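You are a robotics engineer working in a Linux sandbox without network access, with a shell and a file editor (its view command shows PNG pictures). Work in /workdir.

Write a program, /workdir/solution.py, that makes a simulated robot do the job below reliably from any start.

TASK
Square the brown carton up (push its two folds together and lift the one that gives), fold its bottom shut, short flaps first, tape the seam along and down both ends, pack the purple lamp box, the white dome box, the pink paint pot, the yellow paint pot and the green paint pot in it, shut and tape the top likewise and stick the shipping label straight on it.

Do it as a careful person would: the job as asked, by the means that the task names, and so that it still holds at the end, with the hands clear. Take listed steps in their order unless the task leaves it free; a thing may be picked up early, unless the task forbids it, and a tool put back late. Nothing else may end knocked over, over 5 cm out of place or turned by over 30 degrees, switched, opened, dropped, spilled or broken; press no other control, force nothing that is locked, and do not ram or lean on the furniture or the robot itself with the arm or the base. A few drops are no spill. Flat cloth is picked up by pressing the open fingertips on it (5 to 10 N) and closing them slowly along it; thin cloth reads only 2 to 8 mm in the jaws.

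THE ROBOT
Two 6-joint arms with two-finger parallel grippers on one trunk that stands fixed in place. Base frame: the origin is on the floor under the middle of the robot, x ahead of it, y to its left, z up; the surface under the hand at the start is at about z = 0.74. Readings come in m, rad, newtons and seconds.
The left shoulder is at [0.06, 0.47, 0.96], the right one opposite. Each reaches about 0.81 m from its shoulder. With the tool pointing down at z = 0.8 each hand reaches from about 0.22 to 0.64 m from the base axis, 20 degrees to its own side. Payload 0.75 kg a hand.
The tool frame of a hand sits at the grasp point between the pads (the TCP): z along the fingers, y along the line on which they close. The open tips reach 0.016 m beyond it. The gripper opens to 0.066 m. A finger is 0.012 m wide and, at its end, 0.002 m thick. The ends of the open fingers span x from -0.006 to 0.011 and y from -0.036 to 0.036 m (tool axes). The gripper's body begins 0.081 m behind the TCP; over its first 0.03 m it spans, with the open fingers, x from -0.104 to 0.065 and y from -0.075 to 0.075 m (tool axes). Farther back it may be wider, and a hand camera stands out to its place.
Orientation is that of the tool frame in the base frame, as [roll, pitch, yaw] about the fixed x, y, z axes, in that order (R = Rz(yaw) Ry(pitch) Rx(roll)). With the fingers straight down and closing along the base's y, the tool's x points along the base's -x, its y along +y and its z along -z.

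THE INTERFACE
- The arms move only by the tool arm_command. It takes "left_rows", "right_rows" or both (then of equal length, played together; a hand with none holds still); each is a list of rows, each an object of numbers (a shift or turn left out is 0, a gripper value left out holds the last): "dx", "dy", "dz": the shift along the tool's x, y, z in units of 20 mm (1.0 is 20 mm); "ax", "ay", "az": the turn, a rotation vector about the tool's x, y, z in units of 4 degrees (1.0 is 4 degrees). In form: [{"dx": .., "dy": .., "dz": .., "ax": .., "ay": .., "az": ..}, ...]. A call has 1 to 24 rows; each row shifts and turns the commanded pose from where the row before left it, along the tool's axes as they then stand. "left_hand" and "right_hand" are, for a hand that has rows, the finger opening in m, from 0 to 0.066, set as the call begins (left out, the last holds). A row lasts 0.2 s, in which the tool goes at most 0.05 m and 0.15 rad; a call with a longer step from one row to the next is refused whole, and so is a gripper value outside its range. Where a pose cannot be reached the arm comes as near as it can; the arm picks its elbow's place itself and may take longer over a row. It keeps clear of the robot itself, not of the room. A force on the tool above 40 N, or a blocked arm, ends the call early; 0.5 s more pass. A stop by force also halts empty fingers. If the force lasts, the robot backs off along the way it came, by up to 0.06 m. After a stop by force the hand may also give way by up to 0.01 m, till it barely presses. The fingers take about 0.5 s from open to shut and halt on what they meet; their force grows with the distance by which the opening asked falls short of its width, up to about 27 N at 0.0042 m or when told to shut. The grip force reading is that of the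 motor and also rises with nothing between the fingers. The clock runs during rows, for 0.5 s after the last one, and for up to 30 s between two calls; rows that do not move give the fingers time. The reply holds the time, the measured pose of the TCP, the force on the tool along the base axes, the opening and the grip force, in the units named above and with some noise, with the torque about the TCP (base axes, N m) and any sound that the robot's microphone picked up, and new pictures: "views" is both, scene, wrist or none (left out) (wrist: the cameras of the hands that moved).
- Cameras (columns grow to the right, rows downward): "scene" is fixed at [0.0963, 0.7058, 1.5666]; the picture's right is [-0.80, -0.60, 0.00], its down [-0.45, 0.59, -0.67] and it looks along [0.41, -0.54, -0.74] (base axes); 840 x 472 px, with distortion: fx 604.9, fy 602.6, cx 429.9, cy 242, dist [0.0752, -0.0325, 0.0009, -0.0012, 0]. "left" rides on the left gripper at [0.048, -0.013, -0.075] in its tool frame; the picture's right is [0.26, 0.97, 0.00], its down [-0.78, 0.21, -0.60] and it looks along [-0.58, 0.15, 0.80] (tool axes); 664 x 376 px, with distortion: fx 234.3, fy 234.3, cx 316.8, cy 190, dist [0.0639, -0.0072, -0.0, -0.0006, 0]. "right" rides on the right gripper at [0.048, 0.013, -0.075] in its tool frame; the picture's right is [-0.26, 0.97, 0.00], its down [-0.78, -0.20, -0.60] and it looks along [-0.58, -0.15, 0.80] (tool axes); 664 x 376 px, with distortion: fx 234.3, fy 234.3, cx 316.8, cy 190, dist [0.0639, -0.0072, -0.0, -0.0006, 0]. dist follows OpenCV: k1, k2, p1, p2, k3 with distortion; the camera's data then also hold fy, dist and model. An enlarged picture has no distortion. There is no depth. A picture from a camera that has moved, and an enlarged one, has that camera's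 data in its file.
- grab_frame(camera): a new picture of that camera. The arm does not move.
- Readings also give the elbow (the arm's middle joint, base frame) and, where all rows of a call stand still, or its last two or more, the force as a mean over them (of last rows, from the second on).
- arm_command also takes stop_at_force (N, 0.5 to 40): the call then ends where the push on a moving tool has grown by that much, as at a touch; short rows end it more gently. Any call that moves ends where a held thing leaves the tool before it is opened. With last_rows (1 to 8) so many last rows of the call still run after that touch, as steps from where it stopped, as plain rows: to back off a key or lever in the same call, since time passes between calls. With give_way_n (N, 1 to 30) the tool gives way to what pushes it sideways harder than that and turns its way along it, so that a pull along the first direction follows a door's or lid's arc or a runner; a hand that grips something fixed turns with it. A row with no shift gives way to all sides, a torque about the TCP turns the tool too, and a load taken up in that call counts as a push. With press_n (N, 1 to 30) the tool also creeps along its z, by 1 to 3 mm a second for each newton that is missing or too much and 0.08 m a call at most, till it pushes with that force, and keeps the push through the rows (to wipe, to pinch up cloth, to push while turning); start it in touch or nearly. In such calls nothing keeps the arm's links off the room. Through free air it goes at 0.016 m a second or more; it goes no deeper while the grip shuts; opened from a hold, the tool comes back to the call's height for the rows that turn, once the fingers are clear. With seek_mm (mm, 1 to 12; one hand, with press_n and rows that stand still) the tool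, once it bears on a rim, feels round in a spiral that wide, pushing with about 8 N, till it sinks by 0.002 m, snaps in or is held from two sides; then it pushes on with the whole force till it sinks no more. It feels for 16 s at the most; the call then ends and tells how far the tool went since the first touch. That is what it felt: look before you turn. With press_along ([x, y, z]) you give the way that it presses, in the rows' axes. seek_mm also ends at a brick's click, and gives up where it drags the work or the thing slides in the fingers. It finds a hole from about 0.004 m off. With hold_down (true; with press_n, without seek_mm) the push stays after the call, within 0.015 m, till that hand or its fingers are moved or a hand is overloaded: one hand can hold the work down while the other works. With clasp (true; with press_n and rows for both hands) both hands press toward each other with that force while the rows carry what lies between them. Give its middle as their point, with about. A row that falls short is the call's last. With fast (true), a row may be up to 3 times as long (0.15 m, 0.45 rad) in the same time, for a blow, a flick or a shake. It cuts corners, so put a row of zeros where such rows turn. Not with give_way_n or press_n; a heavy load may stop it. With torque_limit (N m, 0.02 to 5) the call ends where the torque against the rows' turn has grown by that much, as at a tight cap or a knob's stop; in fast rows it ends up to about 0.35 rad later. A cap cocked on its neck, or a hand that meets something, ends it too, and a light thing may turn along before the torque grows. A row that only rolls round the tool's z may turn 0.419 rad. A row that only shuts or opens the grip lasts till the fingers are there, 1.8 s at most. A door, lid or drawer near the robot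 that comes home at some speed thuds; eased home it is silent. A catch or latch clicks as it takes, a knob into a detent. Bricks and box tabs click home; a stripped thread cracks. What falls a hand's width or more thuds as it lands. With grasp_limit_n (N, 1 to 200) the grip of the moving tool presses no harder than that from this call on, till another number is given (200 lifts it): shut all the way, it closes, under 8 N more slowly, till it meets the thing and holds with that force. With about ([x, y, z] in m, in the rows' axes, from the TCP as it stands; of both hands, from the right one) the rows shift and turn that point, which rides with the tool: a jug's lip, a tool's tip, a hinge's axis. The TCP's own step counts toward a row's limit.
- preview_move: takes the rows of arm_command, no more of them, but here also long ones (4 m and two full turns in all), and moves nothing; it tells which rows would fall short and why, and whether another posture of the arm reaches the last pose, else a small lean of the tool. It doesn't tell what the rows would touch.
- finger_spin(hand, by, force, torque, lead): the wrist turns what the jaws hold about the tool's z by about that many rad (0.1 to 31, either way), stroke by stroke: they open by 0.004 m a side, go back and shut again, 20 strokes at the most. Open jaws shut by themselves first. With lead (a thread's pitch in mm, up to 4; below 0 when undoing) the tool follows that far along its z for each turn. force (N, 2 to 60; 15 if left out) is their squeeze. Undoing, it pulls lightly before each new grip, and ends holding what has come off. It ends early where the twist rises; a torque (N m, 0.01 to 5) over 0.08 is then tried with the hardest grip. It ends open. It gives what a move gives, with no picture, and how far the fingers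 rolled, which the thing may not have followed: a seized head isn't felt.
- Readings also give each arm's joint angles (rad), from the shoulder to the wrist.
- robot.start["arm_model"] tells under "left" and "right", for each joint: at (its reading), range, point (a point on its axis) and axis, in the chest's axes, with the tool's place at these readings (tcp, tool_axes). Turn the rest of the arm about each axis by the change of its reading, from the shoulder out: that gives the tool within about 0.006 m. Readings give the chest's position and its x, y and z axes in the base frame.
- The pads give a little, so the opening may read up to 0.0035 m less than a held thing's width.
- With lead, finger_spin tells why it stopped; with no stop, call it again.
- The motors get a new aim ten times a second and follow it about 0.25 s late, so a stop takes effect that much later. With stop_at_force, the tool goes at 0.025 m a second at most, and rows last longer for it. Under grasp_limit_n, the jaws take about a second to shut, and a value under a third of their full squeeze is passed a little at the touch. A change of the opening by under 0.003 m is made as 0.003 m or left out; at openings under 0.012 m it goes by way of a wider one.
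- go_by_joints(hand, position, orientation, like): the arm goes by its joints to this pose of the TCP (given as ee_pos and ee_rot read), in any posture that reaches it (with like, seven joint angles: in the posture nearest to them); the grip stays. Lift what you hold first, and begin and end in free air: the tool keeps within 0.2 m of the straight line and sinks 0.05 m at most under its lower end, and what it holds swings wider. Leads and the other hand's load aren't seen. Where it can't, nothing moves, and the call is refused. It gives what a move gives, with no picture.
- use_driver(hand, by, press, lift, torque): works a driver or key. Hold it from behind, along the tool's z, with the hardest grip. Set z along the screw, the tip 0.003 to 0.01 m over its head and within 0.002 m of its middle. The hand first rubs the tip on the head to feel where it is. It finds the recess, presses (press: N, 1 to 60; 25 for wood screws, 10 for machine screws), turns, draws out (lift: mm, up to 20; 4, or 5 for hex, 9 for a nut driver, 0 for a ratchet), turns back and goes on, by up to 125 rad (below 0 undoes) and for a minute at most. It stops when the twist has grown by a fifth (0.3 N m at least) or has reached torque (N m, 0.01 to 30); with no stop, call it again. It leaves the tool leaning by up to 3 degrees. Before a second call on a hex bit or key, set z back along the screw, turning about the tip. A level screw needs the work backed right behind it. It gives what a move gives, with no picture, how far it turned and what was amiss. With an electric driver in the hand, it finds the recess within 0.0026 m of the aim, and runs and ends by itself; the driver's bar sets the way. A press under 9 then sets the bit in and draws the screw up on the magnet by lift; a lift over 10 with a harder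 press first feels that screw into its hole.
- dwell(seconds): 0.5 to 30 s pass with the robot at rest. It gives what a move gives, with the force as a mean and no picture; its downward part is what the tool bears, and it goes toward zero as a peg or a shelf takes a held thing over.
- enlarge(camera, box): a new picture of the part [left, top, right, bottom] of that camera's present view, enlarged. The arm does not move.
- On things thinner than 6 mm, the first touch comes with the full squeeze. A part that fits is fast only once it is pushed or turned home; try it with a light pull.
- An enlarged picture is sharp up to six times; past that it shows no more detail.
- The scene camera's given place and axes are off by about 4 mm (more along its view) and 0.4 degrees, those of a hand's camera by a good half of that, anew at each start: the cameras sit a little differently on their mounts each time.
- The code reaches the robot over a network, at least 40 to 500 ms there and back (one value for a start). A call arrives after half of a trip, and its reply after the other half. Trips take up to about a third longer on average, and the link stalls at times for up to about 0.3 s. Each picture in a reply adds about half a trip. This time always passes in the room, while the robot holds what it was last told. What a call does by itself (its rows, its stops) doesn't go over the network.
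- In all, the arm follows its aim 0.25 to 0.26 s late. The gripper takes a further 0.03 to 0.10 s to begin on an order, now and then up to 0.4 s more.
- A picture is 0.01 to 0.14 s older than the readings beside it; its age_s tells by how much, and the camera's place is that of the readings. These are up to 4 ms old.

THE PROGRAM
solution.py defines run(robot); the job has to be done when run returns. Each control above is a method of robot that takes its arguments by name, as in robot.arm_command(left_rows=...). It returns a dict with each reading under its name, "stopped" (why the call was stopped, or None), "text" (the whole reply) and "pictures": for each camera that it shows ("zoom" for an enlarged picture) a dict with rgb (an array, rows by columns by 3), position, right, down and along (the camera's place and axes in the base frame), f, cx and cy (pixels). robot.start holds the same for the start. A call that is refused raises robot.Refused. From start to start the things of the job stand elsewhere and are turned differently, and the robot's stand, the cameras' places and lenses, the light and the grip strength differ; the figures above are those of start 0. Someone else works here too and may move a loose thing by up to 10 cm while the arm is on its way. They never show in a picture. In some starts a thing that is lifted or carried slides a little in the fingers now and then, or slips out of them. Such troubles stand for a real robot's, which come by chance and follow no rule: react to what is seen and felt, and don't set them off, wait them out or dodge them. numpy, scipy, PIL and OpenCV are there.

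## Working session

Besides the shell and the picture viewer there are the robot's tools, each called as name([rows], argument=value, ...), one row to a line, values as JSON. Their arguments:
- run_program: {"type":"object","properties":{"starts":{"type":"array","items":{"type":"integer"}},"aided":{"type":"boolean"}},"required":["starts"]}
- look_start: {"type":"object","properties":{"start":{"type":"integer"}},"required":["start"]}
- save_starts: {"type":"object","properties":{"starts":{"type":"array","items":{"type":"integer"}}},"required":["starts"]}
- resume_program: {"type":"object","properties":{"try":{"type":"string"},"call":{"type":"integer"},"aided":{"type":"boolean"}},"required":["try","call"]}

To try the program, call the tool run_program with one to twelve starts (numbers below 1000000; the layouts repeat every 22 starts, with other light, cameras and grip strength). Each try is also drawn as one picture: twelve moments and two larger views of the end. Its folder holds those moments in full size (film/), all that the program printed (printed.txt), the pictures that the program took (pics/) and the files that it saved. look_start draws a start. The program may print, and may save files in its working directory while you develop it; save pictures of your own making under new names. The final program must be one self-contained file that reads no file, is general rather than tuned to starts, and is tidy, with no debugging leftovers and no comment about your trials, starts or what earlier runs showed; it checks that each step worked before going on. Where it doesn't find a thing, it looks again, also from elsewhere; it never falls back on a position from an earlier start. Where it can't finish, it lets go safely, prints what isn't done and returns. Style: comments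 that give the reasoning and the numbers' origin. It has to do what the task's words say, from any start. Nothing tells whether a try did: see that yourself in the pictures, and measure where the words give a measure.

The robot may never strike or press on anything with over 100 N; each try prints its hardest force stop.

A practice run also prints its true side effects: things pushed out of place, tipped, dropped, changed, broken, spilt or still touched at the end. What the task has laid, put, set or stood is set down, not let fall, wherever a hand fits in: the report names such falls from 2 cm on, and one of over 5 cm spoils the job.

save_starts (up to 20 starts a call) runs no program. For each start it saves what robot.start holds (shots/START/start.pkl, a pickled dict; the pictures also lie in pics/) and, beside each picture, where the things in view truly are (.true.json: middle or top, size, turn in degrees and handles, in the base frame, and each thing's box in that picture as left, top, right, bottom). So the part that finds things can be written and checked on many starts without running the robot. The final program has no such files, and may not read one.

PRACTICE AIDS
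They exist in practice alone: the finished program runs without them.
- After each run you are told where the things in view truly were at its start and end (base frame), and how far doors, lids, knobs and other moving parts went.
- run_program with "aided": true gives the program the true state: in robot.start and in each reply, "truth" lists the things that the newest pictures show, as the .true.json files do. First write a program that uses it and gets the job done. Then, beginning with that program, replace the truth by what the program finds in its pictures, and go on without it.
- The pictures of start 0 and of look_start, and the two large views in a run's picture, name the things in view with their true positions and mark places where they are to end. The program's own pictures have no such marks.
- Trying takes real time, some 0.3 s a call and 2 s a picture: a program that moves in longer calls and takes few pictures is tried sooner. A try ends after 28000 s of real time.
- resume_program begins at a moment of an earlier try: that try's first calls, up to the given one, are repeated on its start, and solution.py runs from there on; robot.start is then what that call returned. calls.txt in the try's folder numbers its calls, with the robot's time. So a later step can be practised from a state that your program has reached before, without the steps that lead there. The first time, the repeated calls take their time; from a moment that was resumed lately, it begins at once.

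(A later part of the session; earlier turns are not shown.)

```bash
cd /workdir && cat dev/dv.py dev/full.py dev/r.sh dev/l.sh dev/s.sh; dev/s.sh 084
```

```text
# development helpers: loads the source parts into one namespace
import glob, os, pickle, builtins, time, json
for _f in sorted(glob.glob('/workdir/src/*.py')): exec(compile(open(_f).read(),_f,'exec'))
np.set_printoptions(precision=4,suppress=True,linewidth=200)
def log(*a):
    with open('log.txt','a') as f: builtins.print(*a,file=f)
SHORT={'brown carton':'C'}
class DevRig(Job):
    T={}
    def __init__(s,robot,state=None):
        s.T={}; s.n=0; s.track=[]
        for t in robot.start.get('truth') or []: s.T[t['name']]=t
        if state:
            st=pickle.load(open(state,'rb')); s.blank(); s.__dict__.update(st); s.robot=robot; SHOULDER.update(st.get('shoulder',{}))
            for a in s.arms.values():
                for k,v in Arm(a.hand).__dict__.items(): a.__dict__.setdefault(k,v)
            if isinstance(s.packed,list): s.packed={n:s.carton.deck.inv()*s.things.pop(n) for n in s.packed}
            if 'backdrop' not in st and hasattr(robot,'arm_command'): old_backdrop(s,os.path.dirname(state))
            if 'edge' not in st: s.bound_table(); s.set_bias()
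        else: Job.__init__(s,robot)
    def set_bias(s):
        if 'brown carton' in s.T: s.bias=(s.carton.slabs()[0].pose.p-s.T['brown carton']['centre'])*[1,1,0]
    def call(s,name,**a):
        r=Rig.call(s,name,**a); s.n+=1
        for t in r.get('truth') or []: t['n']=s.n; s.T[t['name']]=t
        if 'left_ee_pos' in r:
            with open('rec.pkl','ab') as f: pickle.dump([(h,None,s.read_joints(h),s.arms[h].q-s.arms[h].offset,s.arms[h].drive,s.arms[h].weight,r[h+'_force'],r[h+'_wrist_torque'],s.n) for h in HANDS if s.arms[h].sent is not None],f)
            extra=[l for l in r['text'].split('\n') if not l.startswith(('stops so far','left_','right_','clock','chest','left joints','right joints'))]
            if extra or r['stopped']: log('   call',s.n,r['stopped'],extra)
        return r
    def save(s,name):
        d={k:v for k,v in s.__dict__.items() if k not in('robot','views','track')}; d['shoulder']=dict(SHOULDER); d['reply']={k:v for k,v in s.reply.items() if k!='pictures'}
        pickle.dump(d,open(f'c{s.n}.pkl','wb')); log('SAVED',name,'after call',s.n)
    def rep(s,tag='',hands=HANDS):
        o=f"[{tag}] n={s.n} t={s.reply['clock']}"
        for h in hands:
            p=s.at(h); a=s.arms[h].aim
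            o+=f"\n   {h[0]} p={np.round(p.p,3)} e={np.round((p.p-a.p)*1000).astype(int)} a={np.round(np.degrees(rotvec(p.R@a.R.T)),1)} F={np.round(s.reply[h+'_force']).astype(int)} w={s.reply[h+'_width']} eq={np.round(np.degrees(s.joints(h)-s.arms[h].q),1)} q={np.round(s.joints(h),2)}"
        log(o)
    def car(s,tag=''):
        o=f'   CARTON {tag} n={s.n}:'
        t=s.T.get('brown carton')
        if t: o+=f"{'' if t.get('n')==s.n else ' (old)'} c={t['centre']} yaw={t['yaw']} tilt={t['tilt']}"
        for n,t in sorted(s.T.items(),key=lambda kv:kv[0].split()[-2:][::-1]+[kv[0]]):
            if 'now' in t and t.get('n')==s.n:
                w=n.split()[2:]; o+=f" {w[0][0].upper()}{w[1][0]}={t['now']:.0f}"
        log(o)
    def true_carton(s):
        t=s.T['brown carton']; P={k[13:]:v for k,v in s.T.items() if k.startswith('brown carton ') and 'pivot' in v}
        fresh={k:v for k,v in P.items() if v.get('n')==t.get('n')}
        x=rot_z(np.radians(t['yaw']+180))[:,0]
        z=[-np.array(v['axis']) if False else np.array(v['axis']) for k,v in fresh.items() if k.endswith('wall')]
        return t,fresh
def loadview(path):
    c=json.load(open(path.replace('.png','.json'))); c['rgb']=cv2.imread(path)[:,:,::-1].copy(); return c
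def show(ims,cols=2,scale=1.0,out='/workdir/v/m1.png'):
    h=max(i.shape[0] for i in ims); w=max(i.shape[1] for i in ims); rows=(len(ims)+cols-1)//cols
    M=np.zeros((h*rows,w*cols,3),np.uint8)
    for k,i in enumerate(ims): M[k//cols*h:k//cols*h+i.shape[0],k%cols*w:k%cols*w+i.shape[1]]=i
    cv2.imwrite(out,cv2.resize(M,None,fx=scale,fy=scale,interpolation=cv2.INTER_AREA)[:,:,::-1])
def dots(im,uv,col=(0,255,0),r=1):
    for p in uv:
        if np.all(np.abs(p)<3000): cv2.circle(im,(int(round(p[0]*4)),int(round(p[1]*4))),int(r*4),col,-1,cv2.LINE_AA,2)
    return im
def tipped(p,R,tip=(0.004,0,0.016)): return Pose(np.array(p,float)-R@np.array(tip,float),R)
def snap(g,c=(0.47,0.03,0.83),r=(0.2,0.27,0.12)): return g.look('scene',Slab(Pose(c),r).corners())
def gunlog(g,tag=''):
    t=g.T['red tape gun']; p=g.at('right').inv()
    c=p(t['centre']); h=p(t['handles'][0])
    log(f"   GUN {tag} n={g.n}/{t['n']} c={t['centre']} yaw={t['yaw']} tilt={t['tilt']} in tool: c={np.round(c*1000)} h={np.round(h*1000)} w={g.opening('right')} ff={g.reply['right_finger_force']} F={np.round(g.reply['right_force'],1)} T={g.reply['right_wrist_torque']}",[k for k in t if k not in('name','centre','size','yaw','tilt','foot_top_z','handles','n')])
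TIPC=vec(0.0045,0,0.016)
def touch(point,R,push,opening=0.0,depth=0.0):
    "tool pose whose tip's foremost corner touches the plane through point (push = direction into it)"
    push=unit(push); back=0.0055*abs(R[:,0]@push)+(opening/2+0.002)*abs(R[:,1]@push)
    return Pose(np.array(point,float)+push*(depth-back)-R@TIPC,R)
def tcarton(g):
    "centre frame of the tube from the truth: x along long wall, z toward top flaps"
    T={k[13:]:v for k,v in g.T.items() if k.startswith('brown carton ') and v.get('n')==g.n and 'pivot' in v}
    return T
def parts(g):
    for k,v in sorted(tcarton(g).items()): log('      ',k,v['centre'],v['axis'],v['now'])
def reach(hand,*poses):
    for P in poses: builtins.print(hand,np.round(P.p,3),np.round(P.R[:,2],2),[np.round(q,2) for q in postures(hand,P)])
def swing(hand,a,b,point,n=12,arc=0.0):
    "wrist joints go straight from a to b while the tool-fixed point goes straight"
    pa,pb=forward(hand,a)(point),forward(hand,b)(point); out=[]; q=a.copy()
    for t in np.arange(1,n+1)/n:
        q=np.r_[q[:3],(a+(b-a)*t)[3:]]; goal=pa+(pb-pa)*t+Z*arc*np.sin(np.pi*t)
        for _ in range(8):
            P,ax,pt=chain(hand,q); p=P(point); J=np.cross(ax[:3],p-pt[:3]).T
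            q[:3]+=np.clip(np.linalg.solve(J,goal-p),-0.2,0.2)
        out.append(q.copy())
    return out

def settle(g,hand,n=2):
    arm=g.arms[hand]
    for _ in range(n):
        arm.trim=arm.trim+(arm.q-g.joints(hand))*0.9; g.play({hand:[arm.q]*2})
def drawshape(im,view,shape,k=0,col=(0,255,0)):
    E=[(a,b) for a in range(8) for b in range(a) if bin(a^b).count('1')==1]
    for p,R,h in zip(shape.p[k],shape.R[k],shape.half):
        c=Slab(Pose(p,R),h).corners()
        for a,b in E:
            uv=view.project(np.linspace(c[a],c[b],6))
            if np.abs(uv).max()<999: cv2.polylines(im,[np.round(uv*4).astype(np.int32)],False,col,1,cv2.LINE_AA,2)
    return im
NAMES={'lamp':'purple lamp box','dome':'white dome box','pink':'pink paint pot','yellow':'yellow paint pot','green':'green paint pot','feeder':'label feeder','label':'shipping label'}
def things_from_truth(g):
    for k,n in list(NAMES.items())+[('gun',n) for n in g.T if 'tape gun' in n]:
        if n in g.T and k!='feeder': t=g.T[n]; g.things[k]=Pose(t['centre'],turn(Z,t['yaw']))
def carton_from_truth(g):
    "fits the carton's frame to the true places of its parts; flaps that are not listed keep their angle"
    n=max(v.get('n',0) for k,v in g.T.items() if k.startswith('brown carton'))
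    P={k[13:]:v for k,v in g.T.items() if k.startswith('brown carton ') and 'pivot' in v and v.get('n',0)==n}
    C=Carton(Pose(),g.carton.opened,g.carton.flaps)
    for k,v in P.items():
        w=k.split()
        if w[1]=='wall': C.opened=v['now'] if w[0]!='back' else 180-v['now']
        else: C.flaps[w[0],1 if w[1]=='top' else -1]=v['now']
    S={s.name:s for s in C.slabs()}; a=[]; b=[]
    for k,v in P.items():
        w=k.split(); e={'wall':0,'top':1,'bottom':-1}[w[1]]
        a.append(S[w[0],e].pose.p); b.append(v['centre'])
        if e: a.append(C.flap(w[0],e)[0].p); b.append(v['pivot'])
    if g.T['brown carton'].get('n',0)==n: a.append(S['front',0].pose.p); b.append(g.T['brown carton']['centre'])
    a,b=np.array(a),np.array(b); R=Rotation.align_vectors(b-b.mean(0),a-a.mean(0))[0].as_matrix()
    C.pose=Pose(b.mean(0)-R@a.mean(0),R); return C
def _see(g,*a,**k):
    g.carton=carton_from_truth(g); things_from_truth(g); m=g.carton.middle
    log('   truth carton',np.round(m.p,4),'x',np.round(m.R[:,0],3),'z',np.round(m.R[:,2],3),g.carton.opened)
def _saw(g,view,sil,c):
    free=[(w,c.end_up) for w in LONG_WALLS] if c.stands else []
    pickle.dump(([view],g.carton,free,c,g.T,g.n,[sil]),open(f'see{g.n:03d}.pkl','wb'))
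    o=f'   SAW n={g.n} d={sil.disagreement(c):.3f} moved={g.carton.middle.gap(c.middle)[0]*1000:.0f} mid={np.round(c.middle.p,3)} open={c.opened:.1f} '+' '.join(f'{k[0][0]}{k[1]}={c.flaps[k]:.0f}' for k in free)
    try:
        t=carton_from_truth(g); b=getattr(g,'bias',np.zeros(3)); o+=f' | err={np.round((c.middle.p-t.middle.p-b)*1000,1)} {np.round(np.degrees(rotvec(c.pose.R@t.pose.R.T)),1)} true open={t.opened:.0f} '+' '.join(f'{t.flaps[k]:.0f}' for k in free)
    except Exception as e: o+=' no truth'
    log(o)
def _sawt(g,name,seen):
    t=truth_of(g,name) if g.T else None; b=getattr(g,'bias',np.zeros(3))
    log('   SAW',name,g.n,seen and np.round((seen.p-g.things[name].p)*1000,1),'err',seen and t and (np.round((seen.p-t.p-b)*1000,1),round((seen.gap(t)[1]+2)%SYMMETRY[name]-2,1)))
DevRig.saw=_saw; DevRig.saw_thing=_sawt
def _note(g,tag): g.rep(tag); g.car()
DevRig.note=_note
def roll(g,tag):
    G=g.carton.deck.inv()*g.at('right')*g.gun_held
    t=g.T['red tape gun']; c=g.at('right').inv()(t['centre'])
    log(f"  {tag} n={g.n} roller={np.round(G(ROLLER)*1000,1)} pitch={np.degrees(np.arctan2(G.R[2,0],-G.R[0,0])):.0f} t6={g.bears('right')[5]:.2f} F={np.round(g.reply['right_force']@g.carton.deck.R)} gunc={np.round((c-g.gun_held.p)*1000)} w={g.opening('right')} C={g.T['brown carton']['centre']} {g.T['brown carton']['yaw']}")
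def gq(g,x,z,pitch,ang=0,f=0,near=None):
    q=g.right.solve(g.gun_on_deck(np.array(x),z,pitch)*g.gun_held.inv(),near)
    return g.right.pressing(q,-f*(g.carton.deck.R@vec(np.sin(np.radians(ang)),0,np.cos(np.radians(ang)))),g.gun_held(ROLLER))
def rolls(g,stops,speed=0.03,spin=15,hold=1):
    stops=np.array([g.last_stop]+list(stops),float); out=[]; q=g.right.q
    for a,b in zip(stops,stops[1:]):
        n=int(np.max(np.abs(b-a)[:3]/(0.012,0.012,5)))+1
        for x,z,p,fx,fz in np.linspace(a,b,n+1)[1:]:
            q=g.right.solve(g.gun_on_deck(np.array(x),z,p)*g.gun_held.inv(),q)
            out.append(g.right.pressing(q,g.carton.deck.R@vec(fx,0,fz),g.gun_held(ROLLER)))
    g.last_stop=stops[-1]; g.move(right=out,speed=speed,spin=spin,hold=hold); roll(g,np.round(stops[-1],3))
    return (g.carton.deck.inv()*g.at('right')*g.gun_held)(ROLLER)
def gunsweep(g,stops):
    out=[]; q=g.right.q
    for x,z,p in stops:
        q=g.right.solve(g.gun_on_deck(np.array(x),z,p)*g.gun_held.inv(),q); s=Shape.arm('right',q,0.022,g.right.load)
        out+=[Slab(Pose(p,R),h) for p,R,h in zip(s.p[0],s.R[0],s.half)]
    return out

def guarded(f):
    import traceback
    def run(robot):
        try: f(robot)
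        except Exception: log(traceback.format_exc()); builtins.print('EXC',traceback.format_exc().splitlines()[-1])
    return run
def truth_of(g,k):
    t=g.T.get(NAMES.get(k,'red tape gun')); return t and Pose(t['centre'],turn(Z,t['yaw']))

def _sawr(g,name,seen):
    t=truth_of(g,name) if g.T else None; b=getattr(g,'bias',np.zeros(3)); last=g.things[name]
    if not seen or last.gap(seen)[0]>0.006 or (t and np.linalg.norm((t.p-last.p+b)[:2])>0.007):
        log('   ROUND',name,g.n,'moved',seen and np.round((seen.p-last.p)*1000),'true',t and np.round((t.p+b-last.p)*1000))
def _held(g,hand,name,tag):
    if name=='gun' and 'red tape gun' in g.T: return droop(g,tag)
    t=g.T.get(NAMES.get(name,'red tape gun')); b=getattr(g,'bias',np.zeros(3))
    if t: log(f"   HELD {name} {tag} n={g.n}/{t.get('n')} w={g.opening(hand)} in tool={np.round(g.at(hand).inv()(t['centre']+b)*1000)} tilt={t.get('tilt')} yaw={t['yaw']}"+(f" deck={np.round(g.carton.deck.inv()(t['centre']+b)*1000)}" if tag in('placed','laid','stuck') else ''))
def _trouble(g,e):
    import traceback
    log('TROUBLE',g.n,e,' '.join(f'{f.name}:{f.lineno}' for f in traceback.extract_tb(e.__traceback__)[1:])); g.note('trouble')
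    if getattr(g,'halt',False): raise RuntimeError(str(e))
DevRig.saw_round=_sawr; DevRig.held=_held; DevRig.trouble=_trouble
def work(g,first=0,last=99):
    for k,st in list(enumerate(g.steps()))[first:last]:
        g.k=k; t0=time.process_time(); log(f'=== {k} {st[1].__name__}',*st[2:],'n',g.n,'clock',g.reply['clock']); g.attempt(*st[1:])
    g.look_round(); g.save('end'); log('DONE',g.reply['clock'],'cpu',time.process_time())
def droop(g,tag=''):
    t=g.T['red tape gun']; p=(g.at('right')*GUN_GRIP.inv()).inv(); b=getattr(g,'bias',np.zeros(3))
    c=p(t['centre']+b); h=p(t['handles'][0]+b); d=h-c
    log(f"   DROOP {tag} n={g.n}/{t['n']} t={g.reply['clock']} {np.degrees(np.arctan2(d[2],-d[0])):.1f} yaw {np.degrees(np.arctan2(-d[1],-d[0])):.1f} c={np.round(c*1000)} h={np.round(h*1000)} tilt={t['tilt']} w={g.opening('right')} ff={g.reply['right_finger_force']} model={np.round(np.degrees(rotvec((GUN_GRIP*g.gun_held).R)),1)}")
def old_backdrop(g,d):
    st=d.split('start')[1]; d=[x for x in sorted(glob.glob(f'/workdir/runs/*_start{st}'))[::-1] if glob.glob(x+'/pics/00[56]_scene.png') and glob.glob(x+'/see02*.pkl')][0]
    v=View(loadview(sorted(glob.glob(d+'/pics/00[56]_scene.png'))[0])); v.camera='scene'; g.place(v)
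    keep=g.carton; g.carton=pickle.load(open(sorted(glob.glob(d+'/see02*.pkl'))[0],'rb'))[1]; g.paint_out(v); g.carton=keep
import sys; sys.path.insert(0,'/workdir/dev')
from dv import *
@guarded
def run(robot):
    g=DevRig(robot)
    g.survey(); g.set_bias(); log('bias',g.bias,g.edge); work(g)
#!/bin/bash
# r.sh RUN CALL FIRST [LAST] [HALT]: solution.py = resume script
cat > /workdir/solution.py <<F
import sys; sys.path.insert(0,'/workdir/dev')
from dv import *
@guarded
def run(robot):
    g=DevRig(robot,'/workdir/runs/$1/c$2.pkl'); g.halt=${5:-True}
    work(g,$3,${4:-99})
F
#!/bin/bash
# compact log of a run (default: newest)
cd /workdir; R=${1:-$(ls -d runs/* | tail -1)}; echo $R $(date +%T)
sed 's/ eq=.*//; s/ a=\[[^]]*\]//; s/np.float64//g; s/array//g' $R/log.txt | grep -v '^  carry\|^  turn\|^  label\|^lay ' | cut -c1-${W:-170}
#!/bin/bash
# one-screen summary of runs: s.sh 070
cd /workdir; for R in runs/$1_*; do echo "## $R $(grep '^===' $R/log.txt | tail -1) $(grep '^DONE' $R/log.txt | cut -c1-22) $(grep '^label' $R/log.txt | sed 's/np.float64//g; s/array//g' | cut -c1-70)"; awk '/^===/{s=$2" "$3} /^TROUBLE|Error|^dv\./{print "   ["s"]",$0}' $R/log.txt | sed 's/np.float64//g' | cut -c1-${W:-170} | uniq | head -${N:-6}; done
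## runs/084_start22 === 15 tape n 440 clock 1150.0  
   [0 square] TROUBLE 78 a fingertip missed its fold square:225 open_up:182 break_open:161
   [15 tape] TROUBLE 511 the tape was not cut tape:175 lay_strip:166 cut_strip:135
   [15 tape] dv.Trouble: the tape was not cut
   [15 tape] dv.Trouble: a move was stopped (stopped in row 8 (right hand): the arm was blocked; the commanded pose is now the measured one)
## runs/084_start24 === 4 tape n 150 clock 402.5  
   [0 square] TROUBLE 35 a move was stopped (stopped in row 4 (right hand): the held thing left the tool; the commanded pose is now the measured one) square:216 clear:113
   [4 tape] TROUBLE 192 the tape does not take tape:175 lay_strip:151 start_strip:123
   [4 tape] TROUBLE 241 the tape does not take tape:175 lay_strip:151 start_strip:123
   [4 tape] TROUBLE 286 the tape does not take tape:175 lay_strip:151 start_strip:123
   [4 tape] TROUBLE 333 the tape does not take tape:175 lay_strip:151 start_strip:123
   [4 tape] TROUBLE 382 the tape does not take tape:175 lay_strip:151 start_strip:123
## runs/084_start29 === 8 pack lamp n 267 clock 880.8  
   [7 splay] TROUBLE 249 a flap does not give splay:68 push_flaps:60
   [8 pack] TROUBLE 273 neither hand can move the lamp pack:119 carry:87 plan_carry:38
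   [8 pack] TROUBLE 276 neither hand can move the lamp pack:119 carry:87 plan_carry:38
   [8 pack] TROUBLE 279 neither hand can move the lamp pack:119 carry:87 plan_carry:38
   [8 pack] TROUBLE 282 neither hand can move the lamp pack:119 carry:87 plan_carry:38
   [8 pack] TROUBLE 285 neither hand can move the lamp pack:119 carry:87 plan_carry:38
## runs/084_start30 === 14 fold_long_flaps n 428 clock 1125.5  
   [8 pack] TROUBLE 272 a move was stopped (stopped in row 5 (right hand): the force on the tool passed its limit at 40 N (the readings are from after the stop); the comm
   [8 pack] TROUBLE 284 the lamp was moved pack:119 carry:89 pick_up:55 see_thing:245
   [14 fold_long_flaps] TROUBLE 444 a move was stopped (stopped in row 17 (left hand): the arm was blocked (hand on something outside); the commanded pose is now the meas
   [14 fold_long_flaps] TROUBLE 460 the carton was moved fold_long_flaps:75 push_flaps:40 confirm_carton:217
   [14 fold_long_flaps] TROUBLE 479 a move was stopped (stopped in row 15 (left hand): the arm was blocked; the commanded pose is now the measured one) fold_long_flaps:75
   [14 fold_long_flaps] TROUBLE 498 a move was stopped (stopped in row 16 (left hand): the arm was blocked (hand on something outside); the commanded pose is now the meas
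## runs/084_start31 === 16 label n 501 clock 1449.8 DONE 1545.0 cpu 210.40 label (([ -4., -41.,   1.]), ((0.0046097722286464445), (0.610902297462
## runs/084_start32 === 4 tape n 112 clock 356.8  
   [4 tape] TROUBLE 142 the right hand cannot reach [0.258 0.195 1.034] tape:175 lay_strip:150 allow_for_droop:62 gun_track:27 solve:50
   [4 tape] TROUBLE 179 the gun hangs too low in the jaws tape:175 lay_strip:150 allow_for_droop:66
   [4 tape] TROUBLE 223 the tape does not take tape:175 lay_strip:151 start_strip:123
   [4 tape] TROUBLE 286 a move was stopped (stopped in row 7 (right hand): the arm was blocked; the commanded pose is now the measured one) tape:175 lay_strip:166 cut_str
   [4 tape] dv.Trouble: a move was stopped (stopped in row 7 (right hand): the arm was blocked; the commanded pose is now the measured one)
## runs/084_start34 === 4 tape n 138 clock 372.5  
   [4 tape] TROUBLE 178 the tape does not take tape:175 lay_strip:151 start_strip:123
   [4 tape] TROUBLE 226 the tape does not take tape:175 lay_strip:151 start_strip:123
   [4 tape] TROUBLE 273 the tape does not take tape:175 lay_strip:151 start_strip:123
   [4 tape] TROUBLE 325 the tape does not take tape:175 lay_strip:151 start_strip:123
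   [4 tape] TROUBLE 376 the tape does not take tape:175 lay_strip:151 start_strip:123
   [4 tape] dv.Trouble: the tape does not take
## runs/084_start35 === 4 tape n 141 clock 486.1  
   [0 square] TROUBLE 36 the right hand cannot reach [0.439 0.006 0.769] square:220 slide_flat:94 <genexpr>:94 solve:50
   [4 tape] TROUBLE 173 the right hand cannot reach [0.216 0.162 1.062] tape:175 lay_strip:150 allow_for_droop:62 gun_track:27 solve:50
   [4 tape] TROUBLE 217 the right hand cannot reach [0.225 0.153 1.074] tape:175 lay_strip:150 allow_for_droop:62 gun_track:27 solve:50
   [4 tape] TROUBLE 256 the gun hangs too low in the jaws tape:175 lay_strip:150 allow_for_droop:66
   [4 tape] TROUBLE 295 the right hand cannot reach [ 0.456 -0.097  1.12 ] tape:175 lay_strip:150 allow_for_droop:62 gun_track:27 solve:50
   [4 tape] TROUBLE 324 the gun was moved tape:175 lay_strip:147 take_gun:77 see_thing:245
```

```bash
cd /workdir && for s in 24 34; do echo "#### $s"; awk '/^=== 4/{f=1} f' runs/084_start$s/log.txt | sed 's/ eq=.*//; s/np.float64//g; s/array//g' | grep -v '^  carry\|^  turn\|^  label\|^lay \|^   [lr] p=\|CARTON\|^SAVED\|^route' | cut -c1-200 | head -42; done
```

```text
#### 24
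=== 4 tape n 150 clock 402.5
   SAW n=156 d=0.022 moved=2 mid=[ 0.389 -0.026  0.876] open=89.0 f-1=55 b-1=55 | err=[ 2.3 -1.7 -0.4] [-0.1 -0.1 -0.2] true open=88 53 53
   ROUND green 158 moved [ 7. -3.  0.] true [ 8. -1. -0.]
hold 0.4412295168563663 (0.065, 0, 0) [-0.342  -0.     -0.9397] [ 1.031   0.4079  1.421  -0.0868  0.9726  0.2477]
   SAW n=160 d=0.037 moved=1 mid=[ 0.389 -0.026  0.876] open=89.3 f-1=55 b-1=55 | err=[ 2.4 -2.2 -0.2] [-0.1 -0.  -0.2] true open=88 53 53
pressed left [-0.4 -1.1 -0.6]
[hold] n=162 t=433.1
gun -9 1.3043280845685015 [ 0.2902  0.5375  1.818  -0.0843  0.6581 -2.699 ]
   SAW gun 165 [ 0.9 -1.   0. ] err (([4.5, 0.7, 0. ]), (0.2))
hub 0.7542901568942599 [-0.0005 -0.001   0.    ]
   DROOP gripped n=175/175 t=451.1 -0.3 yaw 15.4 c=[-5.  2.  2.] h=[-97. -23.   1.] tilt=0 w=0.0226 ff=21.3 model=[0. 0. 0.]
see gun 0.32 8 0.002 -0.0015
   DROOP seen n=183/183 t=471.2 45.2 yaw 15.3 c=[ -5.  -1. -20.] h=[-71. -19.  47.] tilt=106 w=0.0218 ff=20.8 model=[0. 0. 0.]
droop 0 0.22809483840189165 0.24913109673460923
  [  -0.136   -0.022 -157.       5.       0.   ] n=188 roller=[-129.2   -2.7  -16.1] pitch=-157 t6=-0.12 F=[-4. -6. -8.] gunc=[-10.   0.  16.] w=0.0218 C=[0.321, -0.085, 0.876] -47.0
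  [  -0.136   -0.02  -157.       7.       0.   ] n=189 roller=[-126.6   -1.8  -14.8] pitch=-157 t6=-0.16 F=[-2. -4. -9.] gunc=[-9. -1. 17.] w=0.0218 C=[0.321, -0.085, 0.876] -47.0
  [  -0.136   -0.018 -157.       9.       0.   ] n=190 roller=[-123.5   -1.5  -10.7] pitch=-158 t6=-0.04 F=[-4. -3. -8.] gunc=[-9.  1. 17.] w=0.0218 C=[0.321, -0.084, 0.876] -47.0
  [  -0.136   -0.016 -157.      11.       0.   ] n=191 roller=[-118.8   -1.1   -9.4] pitch=-158 t6=-0.14 F=[-3. -3. -8.] gunc=[-10.  -0.  17.] w=0.0218 C=[0.321, -0.084, 0.876] -47.0
  [  -0.158   -0.026 -157.       0.       0.   ] n=192 roller=[-163.3   -1.9  -21.3] pitch=-156 t6=-0.16 F=[ 4.  5. -3.] gunc=[-9. -1. 16.] w=0.0218 C=[0.321, -0.084, 0.876] -47.0
TROUBLE 192 the tape does not take tape:175 lay_strip:151 start_strip:123
[trouble] n=192 t=489.3
see gun 1.07 23 -0.002 0.0
   DROOP seen n=202/202 t=514.5 20.5 yaw 11.0 c=[ -4.  -1. -12.] h=[-91. -18.  21.] tilt=20 w=0.0218 ff=20.3 model=[-0. 23.  0.]
   DROOP down n=204/204 t=519.4 22.9 yaw 11.0 c=[ -5.  -1. -12.] h=[-91. -18.  25.] tilt=0 w=0.0218 ff=21.8 model=[-0. 23.  0.]
   SAW n=209 d=0.022 moved=3 mid=[ 0.387 -0.024  0.876] open=88.4 f-1=55 b-1=55 | err=[ 2.2 -1.5 -0.4] [-0.1 -0.  -0.2] true open=88 54 54
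   ROUND green 211 moved [ 7. -3.  0.] true [ 8. -1. -0.]
hold 0.4412295168563663 (0.065, 0, 0) [-0.342  -0.     -0.9397] [ 1.034   0.3996  1.4342 -0.0905  0.9684  0.2579]
   SAW n=213 d=0.040 moved=1 mid=[ 0.386 -0.023  0.876] open=87.5 f-1=55 b-1=54 | err=[ 0.9 -0.6 -0.2] [-0.1 -0.  -0.2] true open=88 54 54
pressed left [ 0.3 -1.  -0.4]
[hold] n=215 t=543.1
gun -6 0.4863894483059147 [ 0.2922  0.5405  1.8119 -0.1041  0.6678 -2.5831]
   SAW gun 217 [-0.3  0.5  0. ] err (([4.4, 0.5, 0. ]), (0.2))
hub 0.7269059287177192 [-0.001 -0.001  0.   ]
   DROOP gripped n=224/224 t=556.6 -0.2 yaw 16.1 c=[-5.  2.  0.] h=[-97. -24.  -0.] tilt=0 w=0.0229 ff=21.2 model=[0. 0. 0.]
see gun 0.45 10 0.01 -0.0015
   DROOP seen n=232/232 t=576.2 36.7 yaw 12.9 c=[ -2.  -1. -17.] h=[-77. -18.  39.] tilt=103 w=0.0218 ff=21.3 model=[0. 0. 0.]
droop 0 0.22771951492993592 0.24909920012132575
  [  -0.136   -0.022 -157.       5.       0.   ] n=237 roller=[-126.9   -2.7  -17. ] pitch=-157 t6=-0.12 F=[-5. -4. -8.] gunc=[-7.  0. 14.] w=0.0218 C=[0.32, -0.083, 0.876] -47.0
  [  -0.136   -0.02  -157.       7.       0.   ] n=238 roller=[-120.9   -0.6  -15.1] pitch=-158 t6=-0.08 F=[-3. -4. -8.] gunc=[-7.  0. 15.] w=0.0218 C=[0.32, -0.083, 0.876] -47.0
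  [  -0.136   -0.018 -157.       9.       0.   ] n=239 roller=[-117.2    0.2  -11.1] pitch=-158 t6=-0.03 F=[-2. -3. -8.] gunc=[-6.  0. 15.] w=0.0218 C=[0.32, -0.083, 0.876] -47.0
  [  -0.136   -0.016 -157.      11.       0.   ] n=240 roller=[-115.1   -0.9  -10.5] pitch=-158 t6=-0.14 F=[-3. -5. -8.] gunc=[-8.  0. 14.] w=0.0218 C=[0.32, -0.083, 0.876] -47.0
  [  -0.158   -0.026 -157.       0.       0.   ] n=241 roller=[-157.7   -1.2  -22. ] pitch=-156 t6=-0.03 F=[ 3.  4. -3.] gunc=[-6.  1. 14.] w=0.0218 C=[0.32, -0.083, 0.876] -47.0
#### 34
=== 4 tape n 138 clock 372.5
   SAW n=144 d=0.030 moved=5 mid=[ 0.388 -0.02   0.876] open=87.7 f-1=56 b-1=56 | err=[-0.1  1.  -0.1] [ 0.  -0.   0.3] true open=88 53 53
   ROUND lamp 146 moved None true [0. 0. 0.]
   ROUND yellow 146 moved [ 6. -2.  0.] true [ 7. -1.  0.]
hold 0.4412295168563663 (0.065, 0, 0) [-0.342  -0.     -0.9397] [ 1.0175  0.3778  1.4656 -0.071   0.9549  0.2011]
   SAW n=148 d=0.028 moved=1 mid=[ 0.388 -0.02   0.876] open=88.3 f-1=60 b-1=59 | err=[-0.4  1.8 -0.2] [-0. -0.  0.] true open=88 53 53
pressed left [-0.2 -0.9 -1. ]
[hold] n=150 t=400.5
gun 9 1.4142823634450499 [-0.011   0.6724  1.5537  0.0744  0.7875  2.7045]
   SAW gun 153 [1.  0.5 0. ] err (([1.1, 2.5, 0. ]), (0.6))
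hub 0.7542901568942599 [-0.001  0.     0.   ]
   DROOP gripped n=160/160 t=415.0 -0.4 yaw 5.9 c=[-1. -2.  1.] h=[-95. -12.   1.] tilt=0 w=0.0227 ff=20.1 model=[0. 0. 0.]
see gun 0.33 -4 0.01 0.0
   DROOP seen n=169/169 t=437.7 48.0 yaw 15.1 c=[-11.   0. -22.] h=[-74. -17.  48.] tilt=107 w=0.0218 ff=20.7 model=[0. 0. 0.]
droop 0 0.2712156198534301 0.24247152673168906
  [  -0.136   -0.022 -157.       5.       0.   ] n=174 roller=[-129.4   -2.9  -14.7] pitch=-157 t6=-0.01 F=[-4. -5. -9.] gunc=[-18.  -2.  19.] w=0.0218 C=[0.324, -0.077, 0.876] -49.0
  [  -0.136   -0.02  -157.       7.       0.   ] n=175 roller=[-125.    -1.4  -13.2] pitch=-157 t6=0.04 F=[-2. -4. -8.] gunc=[-18.  -2.  19.] w=0.0218 C=[0.324, -0.077, 0.876] -49.0
  [  -0.136   -0.018 -157.       9.       0.   ] n=176 roller=[-121.1   -1.   -11.2] pitch=-158 t6=0.03 F=[-2. -4. -9.] gunc=[-18.  -2.  19.] w=0.0218 C=[0.324, -0.077, 0.876] -49.0
  [  -0.136   -0.016 -157.      11.       0.   ] n=177 roller=[-117.8   -0.5   -9.5] pitch=-158 t6=-0.03 F=[-2. -3. -8.] gunc=[-18.  -2.  19.] w=0.0218 C=[0.324, -0.077, 0.876] -49.0
  [  -0.158   -0.026 -157.       0.       0.   ] n=178 roller=[-161.9   -3.1  -19.4] pitch=-156 t6=-0.03 F=[ 4.  4. -1.] gunc=[-17.  -3.  19.] w=0.0218 C=[0.324, -0.077, 0.876] -49.0
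TROUBLE 178 the tape does not take tape:175 lay_strip:151 start_strip:123
[trouble] n=178 t=455.6
see gun 1.09 23 -0.004 0.0015
   DROOP seen n=189/189 t=480.2 20.7 yaw 10.8 c=[ -3.  -0. -11.] h=[-91. -17.  22.] tilt=21 w=0.022 ff=19.8 model=[-0. 23.  0.]
   DROOP down n=191/191 t=484.5 23.2 yaw 11.8 c=[ -4.   0. -12.] h=[-89. -18.  24.] tilt=0 w=0.0218 ff=19.8 model=[-0. 23.  0.]
   SAW n=196 d=0.028 moved=2 mid=[ 0.387 -0.019  0.876] open=87.5 f-1=56 b-1=57 | err=[-0.3  0.5 -0.1] [-0.   0.   0.4] true open=88 54 54
   ROUND lamp 198 moved None true [0. 0. 0.]
   ROUND yellow 198 moved [ 6. -2.  0.] true [ 7. -1.  0.]
hold 0.4412295168563663 (0.065, 0, 0) [-0.342  -0.     -0.9397] [ 1.0195  0.3731  1.473  -0.0736  0.9526  0.2084]
   SAW n=200 d=0.027 moved=1 mid=[ 0.387 -0.018  0.876] open=88.0 f-1=59 b-1=60 | err=[-0.8  1.2 -0.2] [-0.   0.   0.2] true open=88 54 54
pressed left [-1.6 -1.  -1.4]
[hold] n=202 t=506.9
gun 3 0.6875759893474312 [-0.0139  0.6744  1.5497  0.0839  0.7929  2.6432]
   SAW gun 205 [2.8 2.4 0. ] err (([1. , 2.3, 0. ]), (0.2))
hub 0.7542901568942599 [-0.001  0.     0.   ]
   DROOP gripped n=209/209 t=518.3 -0.1 yaw 7.5 c=[ 1. -1. -1.] h=[-94. -13.  -1.] tilt=0 w=0.0224 ff=20.0 model=[0. 0. 0.]
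see gun 0.37 -5 0.008 0.0015
   DROOP seen n=217/217 t=536.4 48.7 yaw 15.9 c=[-12.   1. -25.] h=[-74. -16.  46.] tilt=107 w=0.0218 ff=19.6 model=[0. 0. 0.]
droop 0 0.2708297567204738 0.24287781131519587
  [  -0.136   -0.022 -157.       5.       0.   ] n=222 roller=[-129.6   -2.   -18.4] pitch=-157 t6=-0.03 F=[-2. -5. -8.] gunc=[-18.  -2.  23.] w=0.0218 C=[0.323, -0.077, 0.876] -49.0
  [  -0.136   -0.02  -157.       7.       0.   ] n=223 roller=[-126.4   -0.3  -17.5] pitch=-158 t6=-0.04 F=[-3. -5. -8.] gunc=[-18.  -1.  23.] w=0.0218 C=[0.323, -0.077, 0.876] -49.0
  [  -0.136   -0.018 -157.       9.       0.   ] n=224 roller=[-122.5    0.   -15.7] pitch=-158 t6=-0.04 F=[-3. -4. -8.] gunc=[-18.  -1.  23.] w=0.0218 C=[0.323, -0.077, 0.876] -49.0
```

```bash
cd /workdir && for r in runs/081_* runs/084_*; do echo "## $r"; grep DROOP $r/log.txt | sed 's/np.float64//g' | cut -c1-150 | awk '{print $2,$5,$6,$7,$0}' | sed 's/ *DROOP.* c=/ c=/' | head -7; done
```

```text
## runs/081_start1
gripped -0.2 yaw 11.0 c=[-5.  1.  1.] h=[-98. -17.   0.] tilt=0 w=0.0218 ff=33.1 model=[0. 0. 0.]
seen 1.6 yaw 10.3 c=[2. 0. 3.] h=[-91. -17.   6.] tilt=90 w=0.0218 ff=33.0 model=[0. 2. 0.]
seen 7.7 yaw 9.9 c=[-4.  1. -4.] h=[-97. -15.   8.] tilt=6 w=0.0218 ff=33.3 model=[ 0. 10.  0.]
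down 10.2 yaw 10.1 c=[-4.  1. -4.] h=[-96. -15.  12.] tilt=0 w=0.0218 ff=32.9 model=[ 0. 10.  0.]
## runs/081_start11
gripped -0.1 yaw 13.1 c=[-2.  0. -0.] h=[-94. -21.  -0.] tilt=0 w=0.022 ff=33.0 model=[0. 0. 0.]
seen 1.6 yaw 10.8 c=[ 1. -0.  0.] h=[-93. -18.   3.] tilt=90 w=0.0217 ff=33.2 model=[ 0.  1. -0.]
seen 6.3 yaw 10.6 c=[-1. -1. -5.] h=[-94. -19.   5.] tilt=5 w=0.0217 ff=33.2 model=[0. 6. 0.]
down 6.0 yaw 10.8 c=[-1. -0. -4.] h=[-93. -18.   5.] tilt=0 w=0.0217 ff=33.3 model=[0. 6. 0.]
gripped -0.1 yaw 15.6 c=[-1.  1. -0.] h=[-93. -25.  -0.] tilt=0 w=0.0227 ff=32.4 model=[0. 0. 0.]
seen 2.2 yaw 10.3 c=[ 2. -1.  0.] h=[-92. -18.   4.] tilt=90 w=0.0217 ff=29.5 model=[0. 2. 0.]
seen 9.8 yaw 11.0 c=[-0. -1. -7.] h=[-92. -19.   9.] tilt=8 w=0.0217 ff=29.5 model=[ 0. 13.  0.]
## runs/081_start3
gripped 0.0 yaw 5.4 c=[-3. -5.  0.] h=[-98. -14.   0.] tilt=0 w=0.0224 ff=32.7 model=[0. 0. 0.]
seen 2.6 yaw 10.8 c=[2. 1. 3.] h=[-92. -17.   8.] tilt=91 w=0.0218 ff=33.1 model=[0. 3. 0.]
seen 2.1 yaw 10.1 c=[-3. -2. -1.] h=[-97. -18.   2.] tilt=1 w=0.0218 ff=33.2 model=[ 0.  1. -0.]
down 1.8 yaw 10.9 c=[-4. -1. -2.] h=[-97. -19.   1.] tilt=0 w=0.0218 ff=33.0 model=[ 0.  1. -0.]
gripped -0.3 yaw 9.0 c=[-3. -2. -0.] h=[-97. -16.  -1.] tilt=0 w=0.0218 ff=33.4 model=[0. 0. 0.]
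seen 2.0 yaw 10.3 c=[-1.  1.  3.] h=[-95. -16.   7.] tilt=91 w=0.0218 ff=32.8 model=[ 0.  1. -0.]
seen 2.6 yaw 10.4 c=[-4. -2. -3.] h=[-98. -19.   1.] tilt=2 w=0.0218 ff=32.8 model=[ 0.  1. -0.]
## runs/081_start4
gripped -0.3 yaw 17.5 c=[-5.  4.  2.] h=[-95. -24.   2.] tilt=0 w=0.0231 ff=31.8 model=[0. 0. 0.]
seen 5.5 yaw 11.0 c=[-0.  0. -0.] h=[-93. -18.   9.] tilt=91 w=0.0216 ff=27.5 model=[0. 5. 0.]
seen 13.1 yaw 10.1 c=[-2. -1. -6.] h=[-93. -18.  15.] tilt=8 w=0.0216 ff=27.3 model=[-0. 12.  0.]
down 11.5 yaw 10.7 c=[-1.  0. -5.] h=[-92. -17.  14.] tilt=1 w=0.0216 ff=27.6 model=[-0. 12.  0.]
## runs/081_start5
## runs/081_start6
gripped -0.2 yaw 4.0 c=[ 3. -5.  3.] h=[-92. -12.   3.] tilt=0 w=0.0232 ff=33.0 model=[0. 0. 0.]
seen 4.4 yaw 11.1 c=[4. 1. 2.] h=[-89. -17.   9.] tilt=92 w=0.0216 ff=32.9 model=[0. 2. 0.]
seen 14.7 yaw 10.7 c=[ 1. -1. -7.] h=[-89. -18.  16.] tilt=13 w=0.0216 ff=33.0 model=[ 0. 15.  0.]
down 14.8 yaw 11.2 c=[ 2. -1. -6.] h=[-88. -19.  18.] tilt=0 w=0.0216 ff=33.0 model=[ 0. 15.  0.]
## runs/084_start22
gripped 0.2 yaw 10.7 c=[-1.  0. -0.] h=[-95. -17.   0.] tilt=0 w=0.0218 ff=32.8 model=[0. 0. 0.]
seen 1.1 yaw 11.2 c=[ 5. -1.  2.] h=[-88. -19.   4.] tilt=90 w=0.0218 ff=32.9 model=[ 0.  1. -0.]
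seen -0.5 yaw 10.4 c=[-1. -0.  1.] h=[-94. -18.  -0.] tilt=1 w=0.0218 ff=33.4 model=[0. 0. 0.]
down -0.1 yaw 10.6 c=[0. 0. 1.] h=[-93. -17.   1.] tilt=0 w=0.0218 ff=33.1 model=[0. 0. 0.]
gripped 0.2 yaw 11.2 c=[-2.  1.  1.] h=[-95. -17.   1.] tilt=0 w=0.0218 ff=33.4 model=[0. 0. 0.]
seen 0.2 yaw 10.8 c=[ 2. -0.  4.] h=[-92. -18.   4.] tilt=90 w=0.0218 ff=33.3 model=[ 0.  1. -0.]
## runs/084_start24
gripped -0.3 yaw 15.4 c=[-5.  2.  2.] h=[-97. -23.   1.] tilt=0 w=0.0226 ff=21.3 model=[0. 0. 0.]
seen 45.2 yaw 15.3 c=[ -5.  -1. -20.] h=[-71. -19.  47.] tilt=106 w=0.0218 ff=20.8 model=[0. 0. 0.]
seen 20.5 yaw 11.0 c=[ -4.  -1. -12.] h=[-91. -18.  21.] tilt=20 w=0.0218 ff=20.3 model=[-0. 23.  0.]
down 22.9 yaw 11.0 c=[ -5.  -1. -12.] h=[-91. -18.  25.] tilt=0 w=0.0218 ff=21.8 model=[-0. 23.  0.]
gripped -0.2 yaw 16.1 c=[-5.  2.  0.] h=[-97. -24.  -0.] tilt=0 w=0.0229 ff=21.2 model=[0. 0. 0.]
seen 36.7 yaw 12.9 c=[ -2.  -1. -17.] h=[-77. -18.  39.] tilt=103 w=0.0218 ff=21.3 model=[0. 0. 0.]
seen 20.4 yaw 11.4 c=[ -3.  -0. -13.] h=[-90. -18.  20.] tilt=20 w=0.0218 ff=21.0 model=[-0. 23.  0.]
## runs/084_start29
gripped -0.3 yaw 10.9 c=[ 1. -2. -1.] h=[-92. -20.  -1.] tilt=0 w=0.0218 ff=28.2 model=[0. 0. 0.]
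seen 1.8 yaw 10.9 c=[-4. -1. -5.] h=[-97. -19.  -2.] tilt=90 w=0.0218 ff=28.2 model=[0. 0. 0.]
seen 7.6 yaw 10.7 c=[ 1. -2. -7.] h=[-92. -20.   6.] tilt=8 w=0.0218 ff=27.7 model=[-0. 12.  0.]
down 12.0 yaw 10.7 c=[ 1. -2. -8.] h=[-90. -19.  12.] tilt=0 w=0.0218 ff=28.2 model=[-0. 12.  0.]
## runs/084_start30
gripped -0.1 yaw 11.0 c=[1. 1. 2.] h=[-93. -17.   2.] tilt=0 w=0.0218 ff=33.4 model=[0. 0. 0.]
seen 0.2 yaw 10.7 c=[2. 0. 1.] h=[-92. -17.   2.] tilt=90 w=0.0218 ff=32.9 model=[0. 0. 0.]
seen 6.9 yaw 10.9 c=[ 1.  1. -3.] h=[-92. -16.   8.] tilt=7 w=0.0218 ff=33.6 model=[0. 6. 0.]
down 5.7 yaw 10.6 c=[ 1.  1. -2.] h=[-92. -16.   7.] tilt=0 w=0.0218 ff=33.1 model=[0. 6. 0.]
## runs/084_start31
gripped -0.2 yaw 9.5 c=[-3.  2.  0.] h=[-97. -14.  -0.] tilt=0 w=0.0216 ff=33.0 model=[0. 0. 0.]
seen 1.7 yaw 10.5 c=[-0.  1.  2.] h=[-94. -16.   5.] tilt=91 w=0.0216 ff=32.9 model=[ 0.  1. -0.]
seen 5.4 yaw 10.8 c=[-2.  2. -3.] h=[-95. -16.   6.] tilt=5 w=0.0216 ff=32.8 model=[0. 3. 0.]
down 2.9 yaw 11.1 c=[-2.  2. -1.] h=[-95. -16.   4.] tilt=0 w=0.0216 ff=33.4 model=[0. 3. 0.]
gripped -0.3 yaw 10.2 c=[-1.  2. -1.] h=[-95. -15.  -1.] tilt=0 w=0.0216 ff=33.3 model=[0. 0. 0.]
seen 1.4 yaw 10.4 c=[0. 1. 1.] h=[-93. -16.   3.] tilt=91 w=0.0216 ff=32.8 model=[ 0.  1. -0.]
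seen 20.4 yaw 11.3 c=[  8.   1. -15.] h=[-79. -16.  17.] tilt=19 w=0.0216 ff=33.3 model=[ 0. 17.  0.]
## runs/084_start32
gripped 0.4 yaw 3.4 c=[ 3. -3. -1.] h=[-92.  -9.  -1.] tilt=0 w=0.0233 ff=25.1 model=[0. 0. 0.]
seen 16.0 yaw 11.2 c=[  2.  -3. -12.] h=[-89. -21.  14.] tilt=96 w=0.0218 ff=20.7 model=[-0. 16.  0.]
seen 17.1 yaw 11.3 c=[ -1.   0. -11.] h=[-89. -18.  17.] tilt=1 w=0.0218 ff=21.5 model=[-0. 20.  0.]
down 20.3 yaw 11.5 c=[ -1.   1. -12.] h=[-89. -17.  20.] tilt=0 w=0.0218 ff=21.4 model=[-0. 20.  0.]
gripped -0.1 yaw 6.1 c=[ 4. -2.  1.] h=[-90. -12.   1.] tilt=0 w=0.0226 ff=25.1 model=[0. 0. 0.]
seen 11.1 yaw 10.8 c=[ 4. -2. -7.] h=[-87. -20.  11.] tilt=95 w=0.0218 ff=22.4 model=[0. 9. 0.]
seen 10.7 yaw 11.9 c=[ 3.  2. -6.] h=[-89. -18.  12.] tilt=5 w=0.0218 ff=22.6 model=[0. 9. 0.]
## runs/084_start34
gripped -0.4 yaw 5.9 c=[-1. -2.  1.] h=[-95. -12.   1.] tilt=0 w=0.0227 ff=20.1 model=[0. 0. 0.]
seen 48.0 yaw 15.1 c=[-11.   0. -22.] h=[-74. -17.  48.] tilt=107 w=0.0218 ff=20.7 model=[0. 0. 0.]
seen 20.7 yaw 10.8 c=[ -3.  -0. -11.] h=[-91. -17.  22.] tilt=21 w=0.022 ff=19.8 model=[-0. 23.  0.]
down 23.2 yaw 11.8 c=[ -4.   0. -12.] h=[-89. -18.  24.] tilt=0 w=0.0218 ff=19.8 model=[-0. 23.  0.]
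gripped -0.1 yaw 7.5 c=[ 1. -1. -1.] h=[-94. -13.  -1.] tilt=0 w=0.0224 ff=20.0 model=[0. 0. 0.]
seen 48.7 yaw 15.9 c=[-12.   1. -25.] h=[-74. -16.  46.] tilt=107 w=0.0218 ff=19.6 model=[0. 0. 0.]
seen 20.9 yaw 10.6 c=[ -1.  -1. -13.] h=[-89. -17.  20.] tilt=20 w=0.0218 ff=19.7 model=[-0. 23.  0.]
## runs/084_start35
gripped 0.1 yaw 14.1 c=[-1.  1. -1.] h=[-94. -22.  -1.] tilt=0 w=0.0222 ff=25.8 model=[0. 0. 0.]
seen 22.9 yaw 11.6 c=[ -1.  -3. -15.] h=[-87. -21.  21.] tilt=99 w=0.0218 ff=26.6 model=[ 0. 26.  0.]
seen 45.7 yaw 15.0 c=[-11.   0. -25.] h=[-76. -17.  41.] tilt=20 w=0.0218 ff=26.2 model=[ 0. 26.  0.]
down 26.2 yaw 11.6 c=[ -3.  -2. -16.] h=[-87. -19.  25.] tilt=0 w=0.0218 ff=26.3 model=[ 0. 26.  0.]
gripped 0.0 yaw 12.9 c=[-2.  1. -0.] h=[-94. -20.  -0.] tilt=0 w=0.0218 ff=25.9 model=[0. 0. 0.]
seen 26.8 yaw 12.4 c=[ -3.  -2. -16.] h=[-87. -21.  26.] tilt=100 w=0.0218 ff=24.8 model=[ 0. 29.  0.]
seen 47.6 yaw 14.2 c=[-12.  -1. -24.] h=[-75. -17.  45.] tilt=19 w=0.0218 ff=25.1 model=[ 0. 29.  0.]
```

```bash
cd /workdir && ls v | head -80; ls dev; ls runs/084_start24 | head -20; ls runs/084_start24/pics | wc -l
```

```text
m1.png
m2.png
__pycache__
an1.py
an2.py
an3.py
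an4.py
build.py
dry.py
dv.py
e_flaps.py
e_gun.py
e_stand.py
ed.py
full.py
give.py
l.sh
last.sh
lay.py
lib0.py
mklay.py
mont.py
mot.py
r.sh
s.sh
see.py
see2.py
sim.py
station.py
station2.py
sv.py
t1.py
t_all.py
t_dis.py
t_fr.py
t_gun.py
t_gun2.py
t_pack.py
t_see.py
t_sil.py
t_sq.py
t_ws.py
c110.pkl
c125.pkl
c141.pkl
c158.pkl
c187.pkl
c211.pkl
c236.pkl
c260.pkl
c28.pkl
c281.pkl
c305.pkl
c328.pkl
c352.pkl
c377.pkl
c41.pkl
c70.pkl
c79.pkl
calls.txt
film
film.png
184
```

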